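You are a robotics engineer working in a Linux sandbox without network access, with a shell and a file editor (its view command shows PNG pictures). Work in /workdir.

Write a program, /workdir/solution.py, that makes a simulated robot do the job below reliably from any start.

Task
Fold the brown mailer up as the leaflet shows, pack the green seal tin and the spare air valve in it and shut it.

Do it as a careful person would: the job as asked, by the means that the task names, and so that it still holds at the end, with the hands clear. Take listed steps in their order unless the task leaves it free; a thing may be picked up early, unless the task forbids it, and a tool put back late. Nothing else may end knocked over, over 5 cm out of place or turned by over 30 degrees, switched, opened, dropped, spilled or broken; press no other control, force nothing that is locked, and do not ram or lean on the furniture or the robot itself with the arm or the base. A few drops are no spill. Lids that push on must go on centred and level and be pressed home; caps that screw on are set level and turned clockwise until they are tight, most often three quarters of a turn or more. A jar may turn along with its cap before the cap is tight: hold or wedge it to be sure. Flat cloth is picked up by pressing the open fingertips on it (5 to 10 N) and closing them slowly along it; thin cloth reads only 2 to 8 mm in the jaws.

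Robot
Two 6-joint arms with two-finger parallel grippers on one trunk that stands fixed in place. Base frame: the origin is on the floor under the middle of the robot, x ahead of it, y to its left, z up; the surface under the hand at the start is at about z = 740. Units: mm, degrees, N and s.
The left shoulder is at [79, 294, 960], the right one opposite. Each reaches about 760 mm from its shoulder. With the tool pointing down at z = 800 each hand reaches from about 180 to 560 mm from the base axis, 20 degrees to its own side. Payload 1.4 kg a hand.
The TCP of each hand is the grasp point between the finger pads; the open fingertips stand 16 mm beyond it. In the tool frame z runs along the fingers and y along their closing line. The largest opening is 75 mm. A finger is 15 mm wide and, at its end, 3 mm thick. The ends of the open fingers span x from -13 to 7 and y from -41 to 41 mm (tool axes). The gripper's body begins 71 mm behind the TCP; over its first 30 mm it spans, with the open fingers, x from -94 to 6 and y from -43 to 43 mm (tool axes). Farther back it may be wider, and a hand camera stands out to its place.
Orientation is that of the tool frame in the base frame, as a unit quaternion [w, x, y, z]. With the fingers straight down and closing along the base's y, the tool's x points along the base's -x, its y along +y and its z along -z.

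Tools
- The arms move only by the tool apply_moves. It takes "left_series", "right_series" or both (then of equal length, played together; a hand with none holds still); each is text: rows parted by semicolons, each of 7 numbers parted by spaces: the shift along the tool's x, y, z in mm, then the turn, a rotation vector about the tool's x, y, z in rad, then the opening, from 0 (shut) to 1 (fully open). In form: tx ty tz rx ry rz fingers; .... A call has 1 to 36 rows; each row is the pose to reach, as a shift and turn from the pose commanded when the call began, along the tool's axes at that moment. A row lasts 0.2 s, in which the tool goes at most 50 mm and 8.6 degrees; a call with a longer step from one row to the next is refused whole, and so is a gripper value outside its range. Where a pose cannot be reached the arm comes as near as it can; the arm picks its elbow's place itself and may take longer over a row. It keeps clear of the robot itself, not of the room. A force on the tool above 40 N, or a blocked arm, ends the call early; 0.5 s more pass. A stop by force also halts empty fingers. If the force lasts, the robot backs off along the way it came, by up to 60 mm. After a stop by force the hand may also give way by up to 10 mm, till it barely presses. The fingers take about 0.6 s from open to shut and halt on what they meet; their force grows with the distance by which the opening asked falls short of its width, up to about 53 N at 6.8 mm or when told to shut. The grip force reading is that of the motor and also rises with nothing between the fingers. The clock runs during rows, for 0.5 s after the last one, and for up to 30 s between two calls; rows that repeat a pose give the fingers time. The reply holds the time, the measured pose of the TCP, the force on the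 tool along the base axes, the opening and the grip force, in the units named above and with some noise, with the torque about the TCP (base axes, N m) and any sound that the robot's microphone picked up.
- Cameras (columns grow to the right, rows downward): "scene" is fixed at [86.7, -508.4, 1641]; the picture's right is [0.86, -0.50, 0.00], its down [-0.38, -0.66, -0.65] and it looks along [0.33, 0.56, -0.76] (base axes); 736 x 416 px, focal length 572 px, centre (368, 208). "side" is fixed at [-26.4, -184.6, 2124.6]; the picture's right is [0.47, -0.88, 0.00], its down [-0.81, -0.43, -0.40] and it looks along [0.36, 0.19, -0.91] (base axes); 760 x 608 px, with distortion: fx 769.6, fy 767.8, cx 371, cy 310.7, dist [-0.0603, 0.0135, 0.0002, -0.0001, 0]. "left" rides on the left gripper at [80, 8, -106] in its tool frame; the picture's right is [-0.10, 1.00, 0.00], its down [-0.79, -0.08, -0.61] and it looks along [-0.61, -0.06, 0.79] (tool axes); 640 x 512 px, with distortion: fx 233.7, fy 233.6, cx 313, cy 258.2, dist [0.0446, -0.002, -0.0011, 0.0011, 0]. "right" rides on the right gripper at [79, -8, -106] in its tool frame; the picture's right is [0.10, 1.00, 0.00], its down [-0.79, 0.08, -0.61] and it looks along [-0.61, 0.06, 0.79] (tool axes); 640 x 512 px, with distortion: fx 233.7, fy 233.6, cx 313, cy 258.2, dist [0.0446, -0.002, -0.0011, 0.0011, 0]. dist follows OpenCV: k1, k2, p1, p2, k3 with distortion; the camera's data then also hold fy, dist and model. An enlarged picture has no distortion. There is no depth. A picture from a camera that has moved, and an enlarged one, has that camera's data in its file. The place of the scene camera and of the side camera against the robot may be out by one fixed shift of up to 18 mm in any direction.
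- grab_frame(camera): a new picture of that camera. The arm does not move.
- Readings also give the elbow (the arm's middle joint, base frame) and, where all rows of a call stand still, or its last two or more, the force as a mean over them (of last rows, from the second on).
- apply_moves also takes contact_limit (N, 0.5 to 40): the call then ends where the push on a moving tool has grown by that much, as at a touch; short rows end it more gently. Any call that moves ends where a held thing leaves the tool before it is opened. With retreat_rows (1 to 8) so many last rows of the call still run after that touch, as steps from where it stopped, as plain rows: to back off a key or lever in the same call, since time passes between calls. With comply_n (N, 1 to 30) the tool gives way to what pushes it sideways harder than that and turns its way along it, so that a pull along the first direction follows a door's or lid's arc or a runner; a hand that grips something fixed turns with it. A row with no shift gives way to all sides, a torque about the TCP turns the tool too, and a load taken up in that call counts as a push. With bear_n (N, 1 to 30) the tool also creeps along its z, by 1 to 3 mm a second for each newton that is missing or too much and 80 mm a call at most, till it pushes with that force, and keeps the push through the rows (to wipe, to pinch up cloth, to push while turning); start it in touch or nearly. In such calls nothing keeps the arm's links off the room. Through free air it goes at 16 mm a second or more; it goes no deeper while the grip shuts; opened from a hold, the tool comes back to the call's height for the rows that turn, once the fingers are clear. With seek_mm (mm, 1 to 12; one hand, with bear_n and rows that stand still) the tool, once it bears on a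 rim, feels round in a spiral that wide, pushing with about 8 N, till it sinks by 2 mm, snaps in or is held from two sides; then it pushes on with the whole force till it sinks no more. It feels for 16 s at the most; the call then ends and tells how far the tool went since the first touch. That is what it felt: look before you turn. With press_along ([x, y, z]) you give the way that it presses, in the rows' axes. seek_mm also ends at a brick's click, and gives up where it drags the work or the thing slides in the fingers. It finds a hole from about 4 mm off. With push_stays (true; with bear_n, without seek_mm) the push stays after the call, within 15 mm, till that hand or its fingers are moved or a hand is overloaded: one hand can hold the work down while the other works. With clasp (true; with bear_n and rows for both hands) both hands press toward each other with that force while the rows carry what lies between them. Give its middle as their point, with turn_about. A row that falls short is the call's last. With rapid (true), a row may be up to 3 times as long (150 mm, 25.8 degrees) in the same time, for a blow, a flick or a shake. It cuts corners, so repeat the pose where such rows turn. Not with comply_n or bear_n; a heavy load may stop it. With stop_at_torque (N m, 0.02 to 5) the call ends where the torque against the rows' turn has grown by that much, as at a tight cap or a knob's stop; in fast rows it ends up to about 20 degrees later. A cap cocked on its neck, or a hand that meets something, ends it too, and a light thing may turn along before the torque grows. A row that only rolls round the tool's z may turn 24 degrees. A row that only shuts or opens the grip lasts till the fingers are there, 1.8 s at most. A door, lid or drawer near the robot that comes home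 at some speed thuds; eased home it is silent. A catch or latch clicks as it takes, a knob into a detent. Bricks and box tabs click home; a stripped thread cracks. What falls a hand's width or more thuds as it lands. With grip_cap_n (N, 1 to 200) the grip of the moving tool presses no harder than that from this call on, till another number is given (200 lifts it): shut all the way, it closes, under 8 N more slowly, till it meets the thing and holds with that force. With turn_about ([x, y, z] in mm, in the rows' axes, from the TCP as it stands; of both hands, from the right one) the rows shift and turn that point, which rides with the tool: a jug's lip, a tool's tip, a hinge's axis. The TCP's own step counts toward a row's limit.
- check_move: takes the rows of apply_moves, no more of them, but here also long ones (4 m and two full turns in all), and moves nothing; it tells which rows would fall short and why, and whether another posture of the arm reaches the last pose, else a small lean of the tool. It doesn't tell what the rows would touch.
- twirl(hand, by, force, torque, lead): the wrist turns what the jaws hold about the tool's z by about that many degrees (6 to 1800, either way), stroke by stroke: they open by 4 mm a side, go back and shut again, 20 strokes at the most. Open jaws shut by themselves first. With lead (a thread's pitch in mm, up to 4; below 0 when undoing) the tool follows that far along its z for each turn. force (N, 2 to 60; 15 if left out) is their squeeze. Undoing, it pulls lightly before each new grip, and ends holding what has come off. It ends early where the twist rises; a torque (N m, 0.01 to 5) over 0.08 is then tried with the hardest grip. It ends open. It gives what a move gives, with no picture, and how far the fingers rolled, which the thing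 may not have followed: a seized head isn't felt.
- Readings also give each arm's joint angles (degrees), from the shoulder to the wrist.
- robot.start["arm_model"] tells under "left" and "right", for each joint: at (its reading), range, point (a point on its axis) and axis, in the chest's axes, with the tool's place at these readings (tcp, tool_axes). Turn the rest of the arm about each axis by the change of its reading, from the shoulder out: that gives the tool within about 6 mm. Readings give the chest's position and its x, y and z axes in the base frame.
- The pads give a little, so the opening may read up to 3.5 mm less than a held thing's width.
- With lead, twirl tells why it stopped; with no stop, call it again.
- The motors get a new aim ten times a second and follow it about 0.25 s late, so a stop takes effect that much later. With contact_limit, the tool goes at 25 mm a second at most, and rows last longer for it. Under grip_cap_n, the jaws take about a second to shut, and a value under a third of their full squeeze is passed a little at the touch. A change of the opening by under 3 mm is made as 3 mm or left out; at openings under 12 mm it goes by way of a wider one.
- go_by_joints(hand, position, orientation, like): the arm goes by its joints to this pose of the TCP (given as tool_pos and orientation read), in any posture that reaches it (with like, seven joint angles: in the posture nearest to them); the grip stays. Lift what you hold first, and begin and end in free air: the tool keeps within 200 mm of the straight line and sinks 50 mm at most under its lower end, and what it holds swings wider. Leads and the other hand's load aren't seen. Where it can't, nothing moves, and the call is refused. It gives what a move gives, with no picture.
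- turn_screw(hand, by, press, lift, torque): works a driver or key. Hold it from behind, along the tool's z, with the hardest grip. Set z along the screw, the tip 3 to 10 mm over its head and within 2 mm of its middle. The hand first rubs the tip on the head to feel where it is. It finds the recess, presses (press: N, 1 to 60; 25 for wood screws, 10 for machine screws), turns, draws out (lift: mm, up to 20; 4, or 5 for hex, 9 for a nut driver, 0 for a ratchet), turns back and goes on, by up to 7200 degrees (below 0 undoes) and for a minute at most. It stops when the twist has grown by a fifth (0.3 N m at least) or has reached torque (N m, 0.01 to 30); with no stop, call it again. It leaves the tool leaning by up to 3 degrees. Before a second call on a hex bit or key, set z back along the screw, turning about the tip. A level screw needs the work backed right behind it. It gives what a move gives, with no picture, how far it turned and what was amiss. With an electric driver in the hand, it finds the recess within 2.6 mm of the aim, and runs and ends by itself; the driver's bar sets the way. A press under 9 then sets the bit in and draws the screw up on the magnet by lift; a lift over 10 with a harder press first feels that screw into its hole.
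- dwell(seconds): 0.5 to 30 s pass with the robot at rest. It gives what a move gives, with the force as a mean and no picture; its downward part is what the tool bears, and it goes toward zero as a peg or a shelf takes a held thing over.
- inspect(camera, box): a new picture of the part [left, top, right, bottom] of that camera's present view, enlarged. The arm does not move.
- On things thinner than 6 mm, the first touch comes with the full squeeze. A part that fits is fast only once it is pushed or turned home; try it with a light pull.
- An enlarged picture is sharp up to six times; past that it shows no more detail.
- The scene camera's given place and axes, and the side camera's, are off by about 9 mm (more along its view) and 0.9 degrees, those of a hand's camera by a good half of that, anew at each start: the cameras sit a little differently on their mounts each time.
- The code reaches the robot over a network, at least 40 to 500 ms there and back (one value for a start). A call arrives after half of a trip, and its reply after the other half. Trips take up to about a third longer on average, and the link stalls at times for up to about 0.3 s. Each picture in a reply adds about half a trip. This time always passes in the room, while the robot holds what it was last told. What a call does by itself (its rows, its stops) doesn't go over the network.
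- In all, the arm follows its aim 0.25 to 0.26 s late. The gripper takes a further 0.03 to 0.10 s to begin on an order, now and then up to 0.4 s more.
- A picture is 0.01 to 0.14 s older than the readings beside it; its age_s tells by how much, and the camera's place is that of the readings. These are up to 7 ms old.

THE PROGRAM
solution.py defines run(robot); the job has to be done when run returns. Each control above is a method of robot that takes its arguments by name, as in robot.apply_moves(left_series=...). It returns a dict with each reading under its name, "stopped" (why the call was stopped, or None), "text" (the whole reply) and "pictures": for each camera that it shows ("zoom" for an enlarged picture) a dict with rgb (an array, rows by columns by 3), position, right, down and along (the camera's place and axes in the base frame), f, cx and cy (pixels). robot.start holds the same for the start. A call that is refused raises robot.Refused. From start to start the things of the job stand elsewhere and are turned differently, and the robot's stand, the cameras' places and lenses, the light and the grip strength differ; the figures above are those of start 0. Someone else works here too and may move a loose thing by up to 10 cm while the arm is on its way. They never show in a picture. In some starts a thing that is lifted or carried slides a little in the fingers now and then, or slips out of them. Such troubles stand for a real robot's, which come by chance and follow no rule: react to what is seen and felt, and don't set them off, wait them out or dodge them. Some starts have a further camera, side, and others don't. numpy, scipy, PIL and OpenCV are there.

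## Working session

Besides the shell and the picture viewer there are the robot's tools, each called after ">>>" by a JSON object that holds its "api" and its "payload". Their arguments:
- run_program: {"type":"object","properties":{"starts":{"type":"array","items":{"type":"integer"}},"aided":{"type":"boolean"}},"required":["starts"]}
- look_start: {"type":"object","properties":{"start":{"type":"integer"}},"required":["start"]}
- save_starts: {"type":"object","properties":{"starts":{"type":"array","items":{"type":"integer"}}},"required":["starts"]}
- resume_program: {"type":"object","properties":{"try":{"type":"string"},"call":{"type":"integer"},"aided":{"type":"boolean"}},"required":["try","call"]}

Start 0 reads:
clock: 0.0
left_tool_pos: [336.8, 209.9, 952.6]
left_orientation: [0.004, 0.005, 1.0, 0.003]
left_wrist_force: [-1.3, 0.5, -0.7]
left_torque: [0.05, 0.01, -0.03]
left_finger_gap: 75.0
left_grip_force: 0.1
left_joint angles: [16.0, 13.3, 0.0, 95.8, 70.5, 90.4, 15.4]
left_elbow: [137.1, 277.8, 1216.9]
right_tool_pos: [350.4, -494.5, 952.5]
right_orientation: [0.002, 0.006, 1.0, -0.004]
right_wrist_force: [-1.2, 0.0, -0.8]
right_torque: [0.02, 0.0, 0.02]
right_finger_gap: 75.0
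right_grip_force: 0.0
right_joint angles: [-30.1, 25.4, 0.0, 79.7, 74.5, 90.4, -29.4]
right_elbow: [174.9, -367.0, 1199.0]
chest position: [-0.1, 0.2, 960.0]
chest axes: [[1.0, 0.0004, 0.0], [-0.0004, 1.0, 0.0], [0.0, 0.0, 1.0]]
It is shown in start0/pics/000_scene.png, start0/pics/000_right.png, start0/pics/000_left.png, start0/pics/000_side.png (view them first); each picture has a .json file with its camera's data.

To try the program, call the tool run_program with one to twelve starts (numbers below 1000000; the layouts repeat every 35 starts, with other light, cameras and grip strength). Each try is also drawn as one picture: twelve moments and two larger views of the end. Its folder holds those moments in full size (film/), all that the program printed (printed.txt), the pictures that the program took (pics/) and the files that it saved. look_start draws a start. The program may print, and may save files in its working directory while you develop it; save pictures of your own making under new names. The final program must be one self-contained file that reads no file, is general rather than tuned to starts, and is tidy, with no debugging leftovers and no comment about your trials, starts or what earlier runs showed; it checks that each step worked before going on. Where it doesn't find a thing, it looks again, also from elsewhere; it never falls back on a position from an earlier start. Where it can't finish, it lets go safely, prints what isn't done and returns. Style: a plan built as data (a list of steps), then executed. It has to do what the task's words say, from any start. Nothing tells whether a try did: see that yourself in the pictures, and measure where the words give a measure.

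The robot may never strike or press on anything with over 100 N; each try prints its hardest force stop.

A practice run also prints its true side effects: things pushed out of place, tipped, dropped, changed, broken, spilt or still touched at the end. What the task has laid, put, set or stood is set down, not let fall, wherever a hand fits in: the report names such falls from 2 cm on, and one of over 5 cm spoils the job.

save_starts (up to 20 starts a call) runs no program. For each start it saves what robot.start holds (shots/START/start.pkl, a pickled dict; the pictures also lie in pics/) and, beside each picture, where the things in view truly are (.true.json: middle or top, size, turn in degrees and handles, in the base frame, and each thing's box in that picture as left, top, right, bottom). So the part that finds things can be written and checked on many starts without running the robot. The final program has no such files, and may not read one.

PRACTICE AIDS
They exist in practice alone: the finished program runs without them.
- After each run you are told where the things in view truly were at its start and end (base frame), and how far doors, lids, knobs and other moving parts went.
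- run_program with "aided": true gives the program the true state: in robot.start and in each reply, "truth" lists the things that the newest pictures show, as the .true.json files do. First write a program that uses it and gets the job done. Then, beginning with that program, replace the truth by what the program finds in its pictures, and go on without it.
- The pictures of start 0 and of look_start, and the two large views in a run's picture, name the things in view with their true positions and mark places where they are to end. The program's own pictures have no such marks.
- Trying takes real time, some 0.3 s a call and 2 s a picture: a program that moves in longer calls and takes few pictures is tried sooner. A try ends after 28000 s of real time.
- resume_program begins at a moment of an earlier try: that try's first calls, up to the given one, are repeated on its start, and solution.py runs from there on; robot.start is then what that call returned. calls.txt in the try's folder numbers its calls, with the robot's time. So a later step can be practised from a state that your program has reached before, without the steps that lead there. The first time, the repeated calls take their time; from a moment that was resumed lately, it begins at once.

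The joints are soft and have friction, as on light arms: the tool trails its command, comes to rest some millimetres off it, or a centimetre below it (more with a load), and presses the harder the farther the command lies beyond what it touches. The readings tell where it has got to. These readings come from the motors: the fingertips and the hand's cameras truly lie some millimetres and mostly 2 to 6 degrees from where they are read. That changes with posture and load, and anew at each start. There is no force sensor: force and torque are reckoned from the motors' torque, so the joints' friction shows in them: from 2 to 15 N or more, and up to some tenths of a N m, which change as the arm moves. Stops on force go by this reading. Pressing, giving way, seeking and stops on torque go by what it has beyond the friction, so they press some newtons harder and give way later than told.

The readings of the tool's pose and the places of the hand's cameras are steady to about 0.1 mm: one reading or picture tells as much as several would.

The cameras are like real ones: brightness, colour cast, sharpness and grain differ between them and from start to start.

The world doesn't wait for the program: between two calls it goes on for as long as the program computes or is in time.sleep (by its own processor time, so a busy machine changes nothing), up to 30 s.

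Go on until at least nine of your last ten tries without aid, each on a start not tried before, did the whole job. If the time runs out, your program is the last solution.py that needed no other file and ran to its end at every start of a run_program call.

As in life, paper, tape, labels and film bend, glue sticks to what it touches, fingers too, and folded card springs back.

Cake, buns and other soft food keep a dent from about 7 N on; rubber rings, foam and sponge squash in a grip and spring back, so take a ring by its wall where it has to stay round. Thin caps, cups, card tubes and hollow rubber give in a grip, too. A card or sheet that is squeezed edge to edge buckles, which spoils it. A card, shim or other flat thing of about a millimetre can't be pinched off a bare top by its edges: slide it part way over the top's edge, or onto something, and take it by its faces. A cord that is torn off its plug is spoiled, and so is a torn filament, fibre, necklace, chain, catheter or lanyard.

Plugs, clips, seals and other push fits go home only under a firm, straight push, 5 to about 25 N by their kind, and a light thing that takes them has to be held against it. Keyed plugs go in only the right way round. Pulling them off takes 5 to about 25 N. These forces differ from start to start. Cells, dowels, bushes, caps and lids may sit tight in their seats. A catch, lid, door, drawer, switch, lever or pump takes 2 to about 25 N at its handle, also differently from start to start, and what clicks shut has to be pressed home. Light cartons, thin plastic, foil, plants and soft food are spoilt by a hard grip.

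```bash
cd /workdir; ls -laR . | head -50; cat start0/pics/*.json; nproc; python3 --version
```

```text
.:
total 16
drwxr-xr-x  4 agent agent 4096 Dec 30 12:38 .
drwxr-xr-x 22 root  root  4096 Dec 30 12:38 ..
drwxr-xr-x  2 agent agent 4096 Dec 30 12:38 pics
drwxr-xr-x  3 agent agent 4096 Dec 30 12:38 start0

./pics:
total 8
drwxr-xr-x 2 agent agent 4096 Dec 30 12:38 .
drwxr-xr-x 4 agent agent 4096 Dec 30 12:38 ..

./start0:
total 12
drwxr-xr-x 3 agent agent 4096 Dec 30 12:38 .
drwxr-xr-x 4 agent agent 4096 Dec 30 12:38 ..
drwxr-xr-x 2 agent agent 4096 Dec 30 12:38 pics

./start0/pics:
total 1844
drwxr-xr-x 2 agent agent   4096 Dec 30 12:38 .
drwxr-xr-x 3 agent agent   4096 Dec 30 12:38 ..
-rw-r--r-- 1 agent agent    274 Jan  1  1970 000_left.json
-rw-r--r-- 1 agent agent 504286 Jan  1  1970 000_left.png
-rw-r--r-- 1 agent agent    276 Jan  1  1970 000_right.json
-rw-r--r-- 1 agent agent 363281 Jan  1  1970 000_right.png
-rw-r--r-- 1 agent agent    195 Jan  1  1970 000_scene.json
-rw-r--r-- 1 agent agent 399774 Jan  1  1970 000_scene.png
-rw-r--r-- 1 agent agent    276 Jan  1  1970 000_side.json
-rw-r--r-- 1 agent agent 589522 Jan  1  1970 000_side.png
{"position": [256.8, 218.1, 1058.1], "right": [0.1078, 0.9941, 0.0073], "down": [0.7801, -0.0891, 0.6194], "along": [0.6164, -0.0611, -0.785], "f": 233.7, "cx": 313.0, "cy": 258.2, "fy": 233.6, "dist": [0.0446, -0.002, -0.0011, 0.0011, 0], "model": "radial", "age_s": 0.024}{"position": [270.2, -501.4, 1058.0], "right": [-0.0861, 0.9963, -0.0081], "down": [0.7855, 0.0729, 0.6146], "along": [0.6128, 0.0466, -0.7889], "f": 233.7, "cx": 313.0, "cy": 258.2, "fy": 233.6, "dist": [0.0446, -0.002, -0.0011, 0.0011, 0], "model": "radial", "age_s": 0.034}{"position": [86.7, -508.4, 1641.0], "right": [0.8646, -0.5024, 0.0], "down": [-0.382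, -0.6574, -0.6496], "along": [0.3263, 0.5616, -0.7603], "f": 571.5, "cx": 368.0, "cy": 208.0, "age_s": 0.066}{"position": [-26.4, -184.6, 2124.6], "right": [0.4717, -0.8818, 0.0], "down": [-0.8064, -0.4313, -0.4047], "along": [0.3568, 0.1909, -0.9145], "f": 769.6, "cx": 371.0, "cy": 310.7, "fy": 767.8, "dist": [-0.0603, 0.0135, 0.0002, -0.0001, 0], "model": "radial", "age_s": 0.113}2
Python 3.13.15
```

View /workdir/start0/pics/000_scene.png

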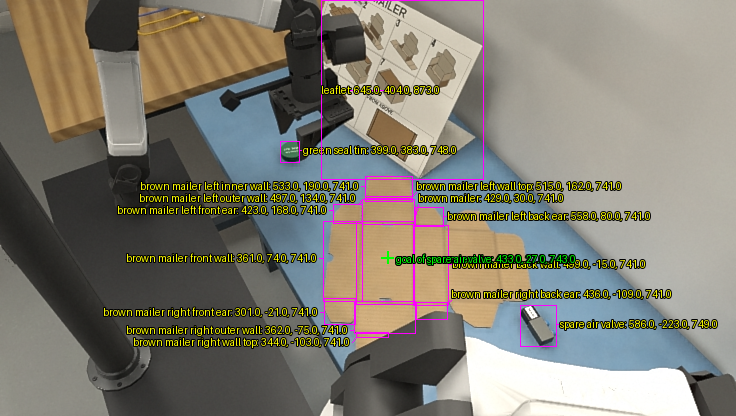

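View /workdir/start0/pics/000_side.png

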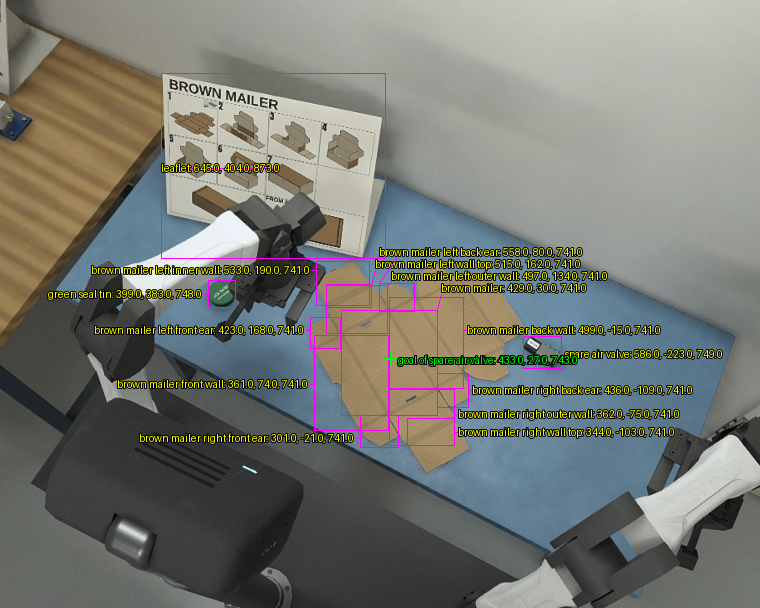

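View /workdir/start0/pics/000_left.png

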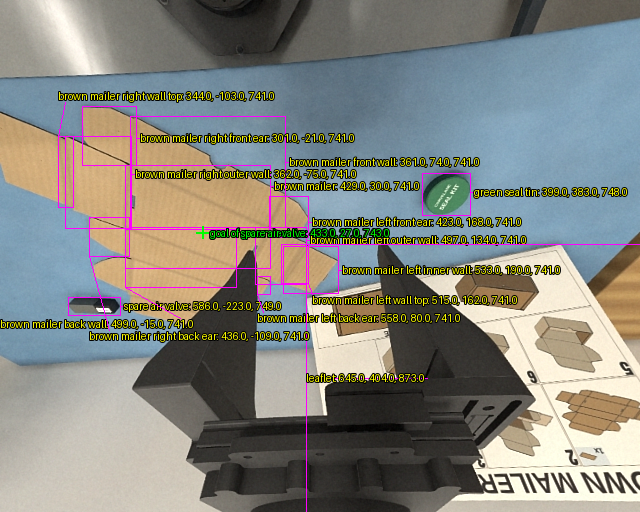

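View /workdir/start0/pics/000_right.png

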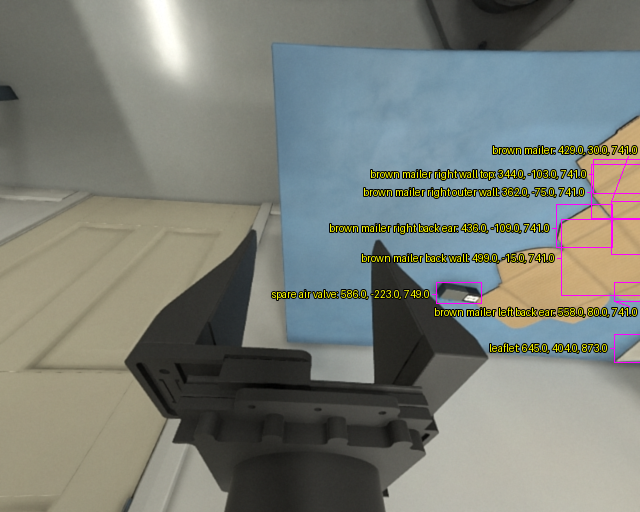

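>>> {"api": "save_starts", "payload": {"starts": [0,1,2,3,4,5,6,7,8,9,10,11,12,13,14,15,16,17,18,19]}}

```text
shots/0: start.pkl, pics/000_scene.true.json, pics/000_right.true.json, pics/000_left.true.json, pics/000_side.true.json
shots/1: start.pkl, pics/000_scene.true.json, pics/000_right.true.json, pics/000_left.true.json, pics/000_side.true.json
shots/2: start.pkl, pics/000_scene.true.json, pics/000_right.true.json, pics/000_left.true.json, pics/000_side.true.json
shots/3: start.pkl, pics/000_scene.true.json, pics/000_right.true.json, pics/000_left.true.json, pics/000_side.true.json
shots/4: start.pkl, pics/000_scene.true.json, pics/000_right.true.json, pics/000_left.true.json, pics/000_side.true.json
shots/5: start.pkl, pics/000_scene.true.json, pics/000_right.true.json, pics/000_left.true.json, pics/000_side.true.json
shots/6: start.pkl, pics/000_scene.true.json, pics/000_right.true.json, pics/000_left.true.json, pics/000_side.true.json
shots/7: start.pkl, pics/000_scene.true.json, pics/000_right.true.json, pics/000_left.true.json, pics/000_side.true.json
shots/8: start.pkl, pics/000_scene.true.json, pics/000_right.true.json, pics/000_left.true.json, pics/000_side.true.json
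shots/9: start.pkl, pics/000_scene.true.json, pics/000_right.true.json, pics/000_left.true.json, pics/000_side.true.json
shots/10: start.pkl, pics/000_scene.true.json, pics/000_right.true.json, pics/000_left.true.json, pics/000_side.true.json
shots/11: start.pkl, pics/000_scene.true.json, pics/000_right.true.json, pics/000_left.true.json, pics/000_side.true.json
shots/12: start.pkl, pics/000_scene.true.json, pics/000_right.true.json, pics/000_left.true.json, pics/000_side.true.json
shots/13: start.pkl, pics/000_scene.true.json, pics/000_right.true.json, pics/000_left.true.json, pics/000_side.true.json
shots/14: start.pkl, pics/000_scene.true.json, pics/000_right.true.json, pics/000_left.true.json, pics/000_side.true.json
shots/15: start.pkl, pics/000_scene.true.json, pics/000_right.true.json, pics/000_left.true.json, pics/000_side.true.json
shots/16: start.pkl, pics/000_scene.true.json, pics/000_right.true.json, pics/000_left.true.json, pics/000_side.true.json
shots/17: start.pkl, pics/000_scene.true.json, pics/000_right.true.json, pics/000_left.true.json, pics/000_side.true.json
shots/18: start.pkl, pics/000_scene.true.json, pics/000_right.true.json, pics/000_left.true.json, pics/000_side.true.json
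shots/19: start.pkl, pics/000_scene.true.json, pics/000_right.true.json, pics/000_left.true.json, pics/000_side.true.json
```

>>> {"api": "save_starts", "payload": {"starts": [20,21,22,23,24,25,26,27,28,29,30,31,32,33,34]}}

```text
shots/20: start.pkl, pics/000_scene.true.json, pics/000_right.true.json, pics/000_left.true.json, pics/000_side.true.json
shots/21: start.pkl, pics/000_scene.true.json, pics/000_right.true.json, pics/000_left.true.json, pics/000_side.true.json
shots/22: start.pkl, pics/000_scene.true.json, pics/000_right.true.json, pics/000_left.true.json, pics/000_side.true.json
shots/23: start.pkl, pics/000_scene.true.json, pics/000_right.true.json, pics/000_left.true.json, pics/000_side.true.json
shots/24: start.pkl, pics/000_scene.true.json, pics/000_right.true.json, pics/000_left.true.json, pics/000_side.true.json
shots/25: start.pkl, pics/000_scene.true.json, pics/000_right.true.json, pics/000_left.true.json, pics/000_side.true.json
shots/26: start.pkl, pics/000_scene.true.json, pics/000_right.true.json, pics/000_left.true.json, pics/000_side.true.json
shots/27: start.pkl, pics/000_scene.true.json, pics/000_right.true.json, pics/000_left.true.json, pics/000_side.true.json
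shots/28: start.pkl, pics/000_scene.true.json, pics/000_right.true.json, pics/000_left.true.json, pics/000_side.true.json
shots/29: start.pkl, pics/000_scene.true.json, pics/000_right.true.json, pics/000_left.true.json, pics/000_side.true.json
shots/30: start.pkl, pics/000_scene.true.json, pics/000_right.true.json, pics/000_left.true.json, pics/000_side.true.json
shots/31: start.pkl, pics/000_scene.true.json, pics/000_right.true.json, pics/000_left.true.json, pics/000_side.true.json
shots/32: start.pkl, pics/000_scene.true.json, pics/000_right.true.json, pics/000_left.true.json, pics/000_side.true.json
shots/33: start.pkl, pics/000_scene.true.json, pics/000_right.true.json, pics/000_left.true.json, pics/000_side.true.json
shots/34: start.pkl, pics/000_scene.true.json, pics/000_right.true.json, pics/000_left.true.json, pics/000_side.true.json
```

```bash
cd /workdir; ls shots/0 shots/0/pics; cat shots/0/pics/000_side.true.json | python3 -m json.tool --compact; python3 -c "
import pickle
d=pickle.load(open('shots/0/start.pkl','rb'))
for k,v in d.items():
    if k!='pictures': print(k,':',v)
print({k:list(v.keys()) for k,v in d['pictures'].items()})
"; pip list 2>/dev/null; free -g
```

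```text
shots/0:
pics
start.pkl

shots/0/pics:
000_left.json
000_left.png
000_left.true.json
000_right.json
000_right.png
000_right.true.json
000_scene.json
000_scene.png
000_scene.true.json
000_side.json
000_side.png
000_side.true.json
{"time_s":0.0,"things":[{"name":"brown mailer","centre":[429.0,30.0,741.0],"size":[186.0,103.0,3.0],"yaw":-123.0,"tilt":0,"foot_top_z":[740.0,743.0],"box":[341,310,437,415]},{"name":"green seal tin","centre":[399.0,383.0,748.0],"size":[53.0,53.0,17.0],"yaw":162.0,"tilt":0,"foot_top_z":[740.0,757.0],"box":[208,280,235,307]},{"name":"brown mailer inside","top":[433.0,27.0,743.0],"size":[142.0,76.0],"yaw":-123.0},{"name":"spare air valve","centre":[586.0,-223.0,749.0],"size":[68.0,33.0,19.0],"yaw":81.0,"tilt":0,"foot_top_z":[740.0,759.0],"box":[523,336,561,368]},{"name":"brown mailer left front ear","centre":[423.0,168.0,741.0],"handles":[[435.0,180.0,741.0]],"moves":"turns","axis":[0.84,-0.54,0.0],"pivot":[409.0,150.0,741.0],"now":-0.0,"shut_open":[90.0,0.0],"box":[310,317,340,348]},{"name":"brown mailer front wall","centre":[361.0,74.0,741.0],"moves":"turns","axis":[0.54,0.84,0.0],"pivot":[386.0,57.0,741.0],"now":0.0,"shut_open":[90.0,0.0],"box":[314,335,388,430]},{"name":"brown mailer left outer wall","centre":[497.0,134.0,741.0],"moves":"turns","axis":[0.84,-0.54,0.0],"pivot":[480.0,108.0,741.0],"now":-0.0,"shut_open":[90.0,0.0],"box":[326,285,387,333]},{"name":"brown mailer left wall top","centre":[515.0,162.0,741.0],"moves":"turns","axis":[0.84,-0.54,0.0],"pivot":[513.0,159.0,741.0],"now":-0.0,"shut_open":[90.0,0.0],"box":[326,284,371,307]},{"name":"brown mailer left inner wall","centre":[533.0,190.0,741.0],"handles":[[545.0,209.0,741.0]],"moves":"turns","axis":[0.84,-0.54,0.0],"pivot":[517.0,165.0,741.0],"now":-0.0,"shut_open":[90.0,0.0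],"box":[316,261,369,305]},{"name":"brown mailer right front ear","centre":[301.0,-21.0,741.0],"handles":[[295.0,-38.0,741.0]],"moves":"turns","axis":[-0.84,0.54,0.0],"pivot":[311.0,-1.0,741.0],"now":-0.0,"shut_open":[90.0,0.0],"box":[360,415,398,447]},{"name":"brown mailer left back ear","centre":[558.0,80.0,741.0],"handles":[[564.0,97.0,741.0]],"moves":"turns","axis":[0.84,-0.54,0.0],"pivot":[548.0,60.0,741.0],"now":0.0,"shut_open":[90.0,0.0],"box":[379,283,414,311]},{"name":"brown mailer back wall","centre":[499.0,-15.0,741.0],"moves":"turns","axis":[-0.54,-0.84,0.0],"pivot":[473.0,2.0,741.0],"now":-0.0,"shut_open":[90.0,0.0],"box":[389,297,463,388]},{"name":"brown mailer right outer wall","centre":[362.0,-75.0,741.0],"moves":"turns","axis":[-0.84,0.54,0.0],"pivot":[379.0,-49.0,741.0],"now":-0.0,"shut_open":[90.0,0.0],"box":[389,389,454,445]},{"name":"brown mailer right wall top","centre":[344.0,-103.0,741.0],"moves":"turns","axis":[-0.84,0.54,0.0],"pivot":[346.0,-100.0,741.0],"now":-0.0,"shut_open":[90.0,0.0],"box":[407,418,454,445]},{"name":"leaflet","centre":[645.0,404.0,873.0],"size":[420.0,193.0,265.0],"yaw":-76.0,"tilt":0,"foot_top_z":[740.0,1005.0],"box":[161,73,385,258]},{"name":"brown mailer right back ear","centre":[436.0,-109.0,741.0],"handles":[[424.0,-121.0,741.0]],"moves":"turns","axis":[-0.84,0.54,0.0],"pivot":[450.0,-91.0,741.0],"now":0.0,"shut_open":[90.0,0.0],"box":[437,373,468,407]}]}
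stopped : None
text : clock: 0.0
left_tool_pos: [336.8, 209.9, 952.6]
left_orientation: [0.004, 0.005, 1.0, 0.003]
left_wrist_force: [-1.3, 0.5, -0.7]
left_torque: [0.05, 0.01, -0.03]
left_finger_gap: 75.0
left_grip_force: 0.1
left_joint angles: [16.0, 13.3, 0.0, 95.8, 70.5, 90.4, 15.4]
left_elbow: [137.1, 277.8, 1216.9]
right_tool_pos: [350.4, -494.5, 952.5]
right_orientation: [0.002, 0.006, 1.0, -0.004]
right_wrist_force: [-1.2, 0.0, -0.8]
right_torque: [0.02, 0.0, 0.02]
right_finger_gap: 75.0
right_grip_force: 0.0
right_joint angles: [-30.1, 25.4, 0.0, 79.7, 74.5, 90.4, -29.4]
right_elbow: [174.9, -367.0, 1199.0]
chest position: [-0.1, 0.2, 960.0]
chest axes: [[1.0, 0.0004, 0.0], [-0.0004, 1.0, 0.0], [0.0, 0.0, 1.0]]
clock : 0.0
left_tool_pos : [336.8, 209.9, 952.6]
left_orientation : [0.004, 0.005, 1.0, 0.003]
left_wrist_force : [-1.3, 0.5, -0.7]
left_torque : [0.05, 0.01, -0.03]
left_finger_gap : 75.0
left_grip_force : 0.1
left_joint angles : [16.0, 13.3, 0.0, 95.8, 70.5, 90.4, 15.4]
left_elbow : [137.1, 277.8, 1216.9]
right_tool_pos : [350.4, -494.5, 952.5]
right_orientation : [0.002, 0.006, 1.0, -0.004]
right_wrist_force : [-1.2, 0.0, -0.8]
right_torque : [0.02, 0.0, 0.02]
right_finger_gap : 75.0
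right_grip_force : 0.0
right_joint angles : [-30.1, 25.4, 0.0, 79.7, 74.5, 90.4, -29.4]
right_elbow : [174.9, -367.0, 1199.0]
chest position : [-0.1, 0.2, 960.0]
chest axes : [[1.0, 0.0004, 0.0], [-0.0004, 1.0, 0.0], [0.0, 0.0, 1.0]]
arm_model : {'left': {'at': [16.0, 13.29, 0.0, 95.84, 70.46, 90.42, 15.38], 'range': [[-148.0, 173.0], [-88.0, 118.0], [0.0, 0.0], [2.0, 175.0], [-88.0, 88.0], [2.0, 178.0], [-118.0, 118.0]], 'point': [[60.0, 300.0, -40.9], [79.2, 294.5, 0.0], [79.2, 294.5, 0.0], [137.6, 277.7, 256.9], [379.0, 208.5, 233.4], [417.5, 197.5, 159.6], [379.8, 208.6, 124.1]], 'axis': [[0.0, 0.0, -1.0], [0.2756, 0.9613, 0.0], [0.0, 0.0, 0.0], [0.2756, 0.9613, 0.0], [0.2756, 0.9613, 0.0], [0.9612, -0.2756, 0.0073], [-0.0091, -0.005, 0.9999]], 'slides': [False, False, False, False, False, False, False], 'tcp': [337.0, 209.7, -7.3], 'tool_axes': [[-0.9999, 0.0109, -0.009], [0.0108, 0.9999, 0.0051], [0.0091, 0.005, -0.9999]]}, 'right': {'at': [-30.12, 25.38, 0.0, 79.68, 74.53, 90.36, -29.44], 'range': [[-148.0, 173.0], [-88.0, 118.0], [0.0, 0.0], [2.0, 175.0], [-88.0, 88.0], [2.0, 178.0], [-118.0, 118.0]], 'point': [[60.0, -300.0, -40.9], [77.3, -310.0, 0.0], [77.3, -310.0, 0.0], [175.2, -366.8, 238.5], [393.3, -493.4, 232.8], [427.9, -513.5, 159.1], [393.8, -494.0, 123.5]], 'axis': [[0.0, 0.0, 1.0], [0.5019, 0.8649, 0.0], [0.0, 0.0, 0.0], [0.5019, 0.8649, 0.0], [0.5019, 0.8649, 0.0], [-0.8649, 0.5019, -0.0072], [0.003, -0.009, -1.0]], 'slides': [False, False, False, False, False, False, False], 'tcp': [350.2, -494.6, -7.6], 'tool_axes': [[-0.9999, 0.0119, -0.0031], [0.012, 0.9999, -0.009], [0.003, -0.009, -1.0]]}}
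{'scene': ['position', 'right', 'down', 'along', 'f', 'cx', 'cy', 'age_s', 'rgb'], 'right': ['position', 'right', 'down', 'along', 'f', 'cx', 'cy', 'fy', 'dist', 'model', 'age_s', 'rgb'], 'left': ['position', 'right', 'down', 'along', 'f', 'cx', 'cy', 'fy', 'dist', 'model', 'age_s', 'rgb'], 'side': ['position', 'right', 'down', 'along', 'f', 'cx', 'cy', 'fy', 'dist', 'model', 'age_s', 'rgb']}
               total        used        free      shared  buff/cache   available
Mem:               3           0           3           0           0           3
Swap:              0           0           0
```

```bash
cd /workdir; python3 -c "
import numpy, scipy, cv2, PIL
print(numpy.__version__, scipy.__version__, cv2.__version__, PIL.__version__)
"; python3 -c "import mujoco" ; python3 -c "import matplotlib"; which gcc cc g++
cat > summ.py <<'E'
import json,pickle,glob,numpy as np
for s in range(35):
    d=pickle.load(open(f'shots/{s}/start.pkl','rb'))
    T={}
    for f in glob.glob(f'shots/{s}/pics/*.true.json'):
        for t in json.load(open(f))['things']:
            T[t['name']]=t
    o=f"{s:2d} {''.join(k[0:2] for k in d['pictures'])} L{[round(x) for x in d['left_tool_pos']]} R{[round(x) for x in d['right_tool_pos']]} "
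    for n,t in T.items():
        if 'size' in t and 'centre' in t:
            o+=f"\n      {n}: {t['centre']} {t['size']} {t['yaw']} {t.get('foot_top_z')}"
    print(o)
E
python3 summ.py
```

```text
2.3.5 1.16.1 4.12.0 12.3.0
 0 scrilesi L[337, 210, 953] R[350, -494, 952] 
      brown mailer: [429.0, 30.0, 741.0] [186.0, 103.0, 3.0] -123.0 [740.0, 743.0]
      green seal tin: [399.0, 383.0, 748.0] [53.0, 53.0, 17.0] 162.0 [740.0, 757.0]
      spare air valve: [586.0, -223.0, 749.0] [68.0, 33.0, 19.0] 81.0 [740.0, 759.0]
      leaflet: [645.0, 404.0, 873.0] [420.0, 193.0, 265.0] -76.0 [740.0, 1005.0]
 1 scrilesi L[291, 164, 1008] R[334, -516, 952] 
      brown mailer: [463.0, 10.0, 741.0] [186.0, 103.0, 3.0] -89.0 [740.0, 743.0]
      green seal tin: [416.0, 336.0, 748.0] [53.0, 53.0, 17.0] -95.0 [740.0, 757.0]
      spare air valve: [572.0, -295.0, 749.0] [68.0, 33.0, 19.0] 50.0 [740.0, 759.0]
 2 scrilesi L[307, 132, 983] R[255, -102, 1020] 
      brown mailer: [374.0, 7.0, 741.0] [186.0, 103.0, 3.0] -99.0 [740.0, 743.0]
      green seal tin: [331.0, 299.0, 748.0] [53.0, 53.0, 17.0] -179.0 [740.0, 757.0]
      spare air valve: [314.0, -303.0, 749.0] [68.0, 33.0, 19.0] 92.0 [740.0, 759.0]
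 3 scrilesi L[264, 460, 952] R[256, -94, 1002] 
      brown mailer: [447.0, -25.0, 741.0] [186.0, 103.0, 3.0] -82.0 [740.0, 743.0]
      green seal tin: [506.0, 349.0, 748.0] [53.0, 53.0, 17.0] 11.0 [740.0, 757.0]
      spare air valve: [421.0, -317.0, 749.0] [68.0, 33.0, 19.0] 23.0 [740.0, 759.0]
 4 scrilesi L[299, 153, 972] R[323, -90, 952] 
      brown mailer: [363.0, 24.0, 741.0] [186.0, 103.0, 3.0] -116.0 [740.0, 743.0]
      green seal tin: [402.0, 334.0, 748.0] [53.0, 53.0, 17.0] 90.0 [740.0, 757.0]
      spare air valve: [393.0, -202.0, 749.0] [68.0, 33.0, 19.0] 169.0 [740.0, 759.0]
 5 scrilesi L[267, 63, 1002] R[247, -479, 1008] 
      brown mailer: [429.0, -55.0, 741.0] [186.0, 103.0, 3.0] -80.0 [740.0, 743.0]
      green seal tin: [387.0, 261.0, 748.0] [53.0, 53.0, 17.0] 145.0 [740.0, 757.0]
      spare air valve: [538.0, -284.0, 749.0] [68.0, 33.0, 19.0] 16.0 [740.0, 759.0]
 6 scrilesi L[360, 162, 953] R[273, -443, 952] 
      brown mailer: [385.0, 5.0, 741.0] [186.0, 103.0, 3.0] -42.0 [740.0, 743.0]
      green seal tin: [461.0, 377.0, 748.0] [53.0, 53.0, 17.0] -12.0 [740.0, 757.0]
      spare air valve: [457.0, -215.0, 749.0] [68.0, 33.0, 19.0] 40.0 [740.0, 759.0]
 7 scrilesi L[274, 443, 1018] R[344, -194, 953] 
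      brown mailer: [457.0, -72.0, 741.0] [186.0, 103.0, 3.0] -95.0 [740.0, 743.0]
      green seal tin: [393.0, 269.0, 748.0] [53.0, 53.0, 17.0] 175.0 [740.0, 757.0]
      spare air valve: [323.0, -233.0, 749.0] [68.0, 33.0, 19.0] 28.0 [740.0, 759.0]
 8 scrilesi L[272, 38, 952] R[305, -251, 1006] 
      brown mailer: [367.0, -88.0, 741.0] [186.0, 103.0, 3.0] -74.0 [740.0, 743.0]
      green seal tin: [231.0, 227.0, 748.0] [53.0, 53.0, 17.0] -59.0 [740.0, 757.0]
      spare air valve: [278.0, -334.0, 749.0] [68.0, 33.0, 19.0] -161.0 [740.0, 759.0]
 9 scrilesi L[282, 179, 1014] R[261, -80, 987] 
      brown mailer: [471.0, 15.0, 741.0] [186.0, 103.0, 3.0] -128.0 [740.0, 743.0]
      green seal tin: [407.0, 452.0, 748.0] [53.0, 53.0, 17.0] 66.0 [740.0, 757.0]
      spare air valve: [476.0, -233.0, 749.0] [68.0, 33.0, 19.0] -9.0 [740.0, 759.0]
10 scrilesi L[368, 208, 953] R[338, -512, 953] 
      brown mailer: [517.0, 24.0, 741.0] [186.0, 103.0, 3.0] 73.0 [740.0, 743.0]
      green seal tin: [496.0, 315.0, 748.0] [53.0, 53.0, 17.0] -101.0 [740.0, 757.0]
      spare air valve: [716.0, -259.0, 749.0] [68.0, 33.0, 19.0] -33.0 [740.0, 759.0]
11 scrilesi L[374, 210, 953] R[268, -62, 984] 
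      brown mailer: [380.0, 34.0, 741.0] [186.0, 103.0, 3.0] -6.0 [740.0, 743.0]
      green seal tin: [268.0, 343.0, 748.0] [53.0, 53.0, 17.0] -163.0 [740.0, 757.0]
      spare air valve: [412.0, -256.0, 749.0] [68.0, 33.0, 19.0] 95.0 [740.0, 759.0]
12 scrilesi L[255, 471, 953] R[316, -108, 953] 
      brown mailer: [520.0, 1.0, 741.0] [186.0, 103.0, 3.0] 47.0 [740.0, 743.0]
      green seal tin: [412.0, 335.0, 748.0] [53.0, 53.0, 17.0] -68.0 [740.0, 757.0]
      spare air valve: [388.0, -264.0, 749.0] [68.0, 33.0, 19.0] -17.0 [740.0, 759.0]
      leaflet: [642.0, 448.0, 873.0] [420.0, 193.0, 265.0] -87.0 [740.0, 1005.0]
13 scrilesi L[318, 102, 953] R[335, -210, 953] 
      brown mailer: [457.0, -48.0, 741.0] [186.0, 103.0, 3.0] -74.0 [740.0, 743.0]
      green seal tin: [434.0, 250.0, 748.0] [53.0, 53.0, 17.0] 112.0 [740.0, 757.0]
      spare air valve: [337.0, -290.0, 749.0] [68.0, 33.0, 19.0] -144.0 [740.0, 759.0]
14 scrilesi L[272, 36, 995] R[302, -256, 953] 
      brown mailer: [387.0, -119.0, 741.0] [186.0, 103.0, 3.0] -116.0 [740.0, 743.0]
      green seal tin: [337.0, 240.0, 748.0] [53.0, 53.0, 17.0] -3.0 [740.0, 757.0]
      spare air valve: [399.0, -327.0, 749.0] [68.0, 33.0, 19.0] -96.0 [740.0, 759.0]
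15 scrilesi L[254, 472, 974] R[261, -79, 1010] 
      brown mailer: [469.0, 28.0, 741.0] [186.0, 103.0, 3.0] -122.0 [740.0, 743.0]
      green seal tin: [503.0, 329.0, 748.0] [53.0, 53.0, 17.0] 103.0 [740.0, 757.0]
      spare air valve: [429.0, -306.0, 749.0] [68.0, 33.0, 19.0] 146.0 [740.0, 759.0]
16 scrilesi L[268, 60, 994] R[328, -289, 953] 
      brown mailer: [403.0, -91.0, 741.0] [186.0, 103.0, 3.0] -87.0 [740.0, 743.0]
      green seal tin: [362.0, 218.0, 748.0] [53.0, 53.0, 17.0] -40.0 [740.0, 757.0]
      spare air valve: [377.0, -400.0, 749.0] [68.0, 33.0, 19.0] -174.0 [740.0, 759.0]
17 scrilesi L[359, 164, 953] R[310, -125, 953] 
      brown mailer: [478.0, 32.0, 741.0] [186.0, 103.0, 3.0] -171.0 [740.0, 743.0]
      green seal tin: [373.0, 213.0, 748.0] [53.0, 53.0, 17.0] -3.0 [740.0, 757.0]
      spare air valve: [382.0, -257.0, 749.0] [68.0, 33.0, 19.0] 108.0 [740.0, 759.0]
18 scrilesi L[273, 31, 953] R[203, -516, 1020] 
      brown mailer: [490.0, -124.0, 741.0] [186.0, 103.0, 3.0] 119.0 [740.0, 743.0]
      green seal tin: [311.0, 140.0, 748.0] [53.0, 53.0, 17.0] -163.0 [740.0, 757.0]
      spare air valve: [452.0, -477.0, 749.0] [68.0, 33.0, 19.0] -10.0 [740.0, 759.0]
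19 scrilesi L[275, 0, 953] R[276, -284, 1030] 
      brown mailer: [422.0, -174.0, 741.0] [186.0, 103.0, 3.0] -24.0 [740.0, 743.0]
      green seal tin: [275.0, 237.0, 748.0] [53.0, 53.0, 17.0] -75.0 [740.0, 757.0]
      spare air valve: [301.0, -398.0, 749.0] [68.0, 33.0, 19.0] 10.0 [740.0, 759.0]
20 scrilesi L[322, 231, 987] R[278, -436, 954] 
      brown mailer: [322.0, 16.0, 741.0] [186.0, 103.0, 3.0] 44.0 [740.0, 743.0]
      green seal tin: [316.0, 313.0, 748.0] [53.0, 53.0, 17.0] -160.0 [740.0, 757.0]
      spare air valve: [352.0, -162.0, 749.0] [68.0, 33.0, 19.0] 10.0 [740.0, 759.0]
      leaflet: [536.0, 449.0, 873.0] [420.0, 193.0, 265.0] -81.0 [740.0, 1005.0]
21 scrilesi L[269, 580, 952] R[290, -410, 950] 
      brown mailer: [329.0, 74.0, 741.0] [186.0, 103.0, 3.0] -108.0 [740.0, 743.0]
      green seal tin: [417.0, 387.0, 748.0] [53.0, 53.0, 17.0] -47.0 [740.0, 757.0]
      spare air valve: [565.0, -144.0, 749.0] [68.0, 33.0, 19.0] 9.0 [740.0, 759.0]
      leaflet: [626.0, 452.0, 873.0] [420.0, 193.0, 265.0] -84.0 [740.0, 1005.0]
22 scrilesi L[196, 521, 981] R[302, -388, 951] 
      brown mailer: [489.0, 186.0, 741.0] [186.0, 103.0, 3.0] 13.0 [740.0, 743.0]
      green seal tin: [543.0, 441.0, 748.0] [53.0, 53.0, 17.0] 146.0 [740.0, 757.0]
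      spare air valve: [455.0, -147.0, 749.0] [68.0, 33.0, 19.0] 176.0 [740.0, 759.0]
23 scrilesi L[313, 283, 952] R[273, -22, 984] 
      brown mailer: [352.0, 67.0, 741.0] [186.0, 103.0, 3.0] -2.0 [740.0, 743.0]
      green seal tin: [358.0, 433.0, 748.0] [53.0, 53.0, 17.0] 112.0 [740.0, 757.0]
      spare air valve: [497.0, -167.0, 749.0] [68.0, 33.0, 19.0] -153.0 [740.0, 759.0]
24 scrilesi L[360, 163, 953] R[311, -121, 953] 
      brown mailer: [364.0, 32.0, 741.0] [186.0, 103.0, 3.0] 26.0 [740.0, 743.0]
      green seal tin: [476.0, 313.0, 748.0] [53.0, 53.0, 17.0] -151.0 [740.0, 757.0]
      spare air valve: [350.0, -280.0, 749.0] [68.0, 33.0, 19.0] -175.0 [740.0, 759.0]
25 scrilesi L[290, 165, 1022] R[345, -503, 952] 
      brown mailer: [519.0, 11.0, 741.0] [186.0, 103.0, 3.0] 59.0 [740.0, 743.0]
      green seal tin: [512.0, 458.0, 748.0] [53.0, 53.0, 17.0] 0.0 [740.0, 757.0]
      spare air valve: [598.0, -277.0, 749.0] [68.0, 33.0, 19.0] -143.0 [740.0, 759.0]
26 scrilesi L[273, 35, 994] R[308, -248, 993] 
      brown mailer: [412.0, -95.0, 741.0] [186.0, 103.0, 3.0] -125.0 [740.0, 743.0]
      green seal tin: [382.0, 186.0, 748.0] [53.0, 53.0, 17.0] 98.0 [740.0, 757.0]
      spare air valve: [428.0, -342.0, 749.0] [68.0, 33.0, 19.0] -18.0 [740.0, 759.0]
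27 scrilesi L[307, 132, 974] R[268, -448, 1000] 
      brown mailer: [319.0, 9.0, 741.0] [186.0, 103.0, 3.0] -111.0 [740.0, 743.0]
      green seal tin: [302.0, 305.0, 748.0] [53.0, 53.0, 17.0] 34.0 [740.0, 757.0]
      spare air valve: [460.0, -228.0, 749.0] [68.0, 33.0, 19.0] 169.0 [740.0, 759.0]
28 scrilesi L[345, 197, 953] R[318, -106, 953] 
      brown mailer: [399.0, 3.0, 741.0] [186.0, 103.0, 3.0] -129.0 [740.0, 743.0]
      green seal tin: [481.0, 292.0, 748.0] [53.0, 53.0, 17.0] -169.0 [740.0, 757.0]
      spare air valve: [271.0, -236.0, 749.0] [68.0, 33.0, 19.0] 94.0 [740.0, 759.0]
29 scrilesi L[309, 130, 953] R[253, -473, 988] 
      brown mailer: [479.0, -64.0, 741.0] [186.0, 103.0, 3.0] 42.0 [740.0, 743.0]
      green seal tin: [459.0, 358.0, 748.0] [53.0, 53.0, 17.0] -131.0 [740.0, 757.0]
      spare air valve: [514.0, -292.0, 749.0] [68.0, 33.0, 19.0] -132.0 [740.0, 759.0]
30 scrilesi L[335, 209, 952] R[368, -463, 952] 
      brown mailer: [440.0, 57.0, 741.0] [186.0, 103.0, 3.0] -81.0 [740.0, 743.0]
      green seal tin: [500.0, 421.0, 748.0] [53.0, 53.0, 17.0] -48.0 [740.0, 757.0]
      spare air valve: [576.0, -81.0, 749.0] [68.0, 33.0, 19.0] 7.0 [740.0, 759.0]
31 scrilesi L[315, 111, 979] R[311, -121, 953] 
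      brown mailer: [419.0, -37.0, 741.0] [186.0, 103.0, 3.0] 47.0 [740.0, 743.0]
      green seal tin: [404.0, 312.0, 748.0] [53.0, 53.0, 17.0] -4.0 [740.0, 757.0]
      spare air valve: [396.0, -347.0, 749.0] [68.0, 33.0, 19.0] 24.0 [740.0, 759.0]
32 scrilesi L[323, 229, 952] R[289, -412, 951] 
      brown mailer: [468.0, 74.0, 741.0] [186.0, 103.0, 3.0] -65.0 [740.0, 743.0]
      green seal tin: [494.0, 482.0, 748.0] [53.0, 53.0, 17.0] -166.0 [740.0, 757.0]
      spare air valve: [664.0, -114.0, 749.0] [68.0, 33.0, 19.0] -169.0 [740.0, 759.0]
33 scrilesi L[359, 165, 953] R[259, -86, 1002] 
      brown mailer: [404.0, 35.0, 741.0] [186.0, 103.0, 3.0] -115.0 [740.0, 743.0]
      green seal tin: [362.0, 298.0, 748.0] [53.0, 53.0, 17.0] 155.0 [740.0, 757.0]
      spare air valve: [414.0, -302.0, 749.0] [68.0, 33.0, 19.0] -6.0 [740.0, 759.0]
34 scrilesi L[310, 546, 952] R[344, -504, 952] 
      brown mailer: [275.0, 27.0, 741.0] [186.0, 103.0, 3.0] -107.0 [740.0, 743.0]
      green seal tin: [394.0, 297.0, 748.0] [53.0, 53.0, 17.0] 74.0 [740.0, 757.0]
      spare air valve: [466.0, -250.0, 749.0] [68.0, 33.0, 19.0] 15.0 [740.0, 759.0]
      leaflet: [588.0, 402.0, 873.0] [420.0, 193.0, 265.0] -90.0 [740.0, 1005.0]Traceback (most recent call last):
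  File "<string>", line 1, in <module>
    import matplotlib
ModuleNotFoundError: No module named 'matplotlib'
which: no gcc in (/usr/local/sbin:/usr/local/bin:/usr/sbin:/usr/bin:/sbin:/bin)
which: no cc in (/usr/local/sbin:/usr/local/bin:/usr/sbin:/usr/bin:/sbin:/bin)
which: no g++ in (/usr/local/sbin:/usr/local/bin:/usr/sbin:/usr/bin:/sbin:/bin)
```

```bash
cd /workdir; python3 -c "import mujoco; print(mujoco.__version__)"; mkdir -p v; cat > sheet.py <<'E'
import pickle,numpy as np,cv2,sys
def sheet(ims,cols,path,scale=1):
    ims=[cv2.resize(i,None,fx=scale,fy=scale,interpolation=cv2.INTER_AREA) for i in ims]
    h=max(i.shape[0] for i in ims);w=max(i.shape[1] for i in ims)
    rows=(len(ims)+cols-1)//cols
    S=np.zeros((rows*h,cols*w,3),np.uint8)
    for k,i in enumerate(ims):
        S[k//cols*h:k//cols*h+i.shape[0],k%cols*w:k%cols*w+i.shape[1]]=i
    cv2.imwrite(path,S[...,::-1])
if __name__=='__main__':
  for cam in ['scene','side']:
    for b in range(0,35,12):
        ims=[]
        for s in range(b,min(35,b+12)):
            d=pickle.load(open(f'shots/{s}/start.pkl','rb'))
            im=d['pictures'][cam]['rgb'].copy()
            cv2.putText(im,str(s),(10,30),0,1,(255,0,0),2)
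            ims.append(im)
        sheet(ims,3 if cam=='scene' else 4,f'v/{cam}{b}.png',0.85 if cam=='scene' else 0.65)
E
python3 sheet.py
```

```text
3.10.0
```

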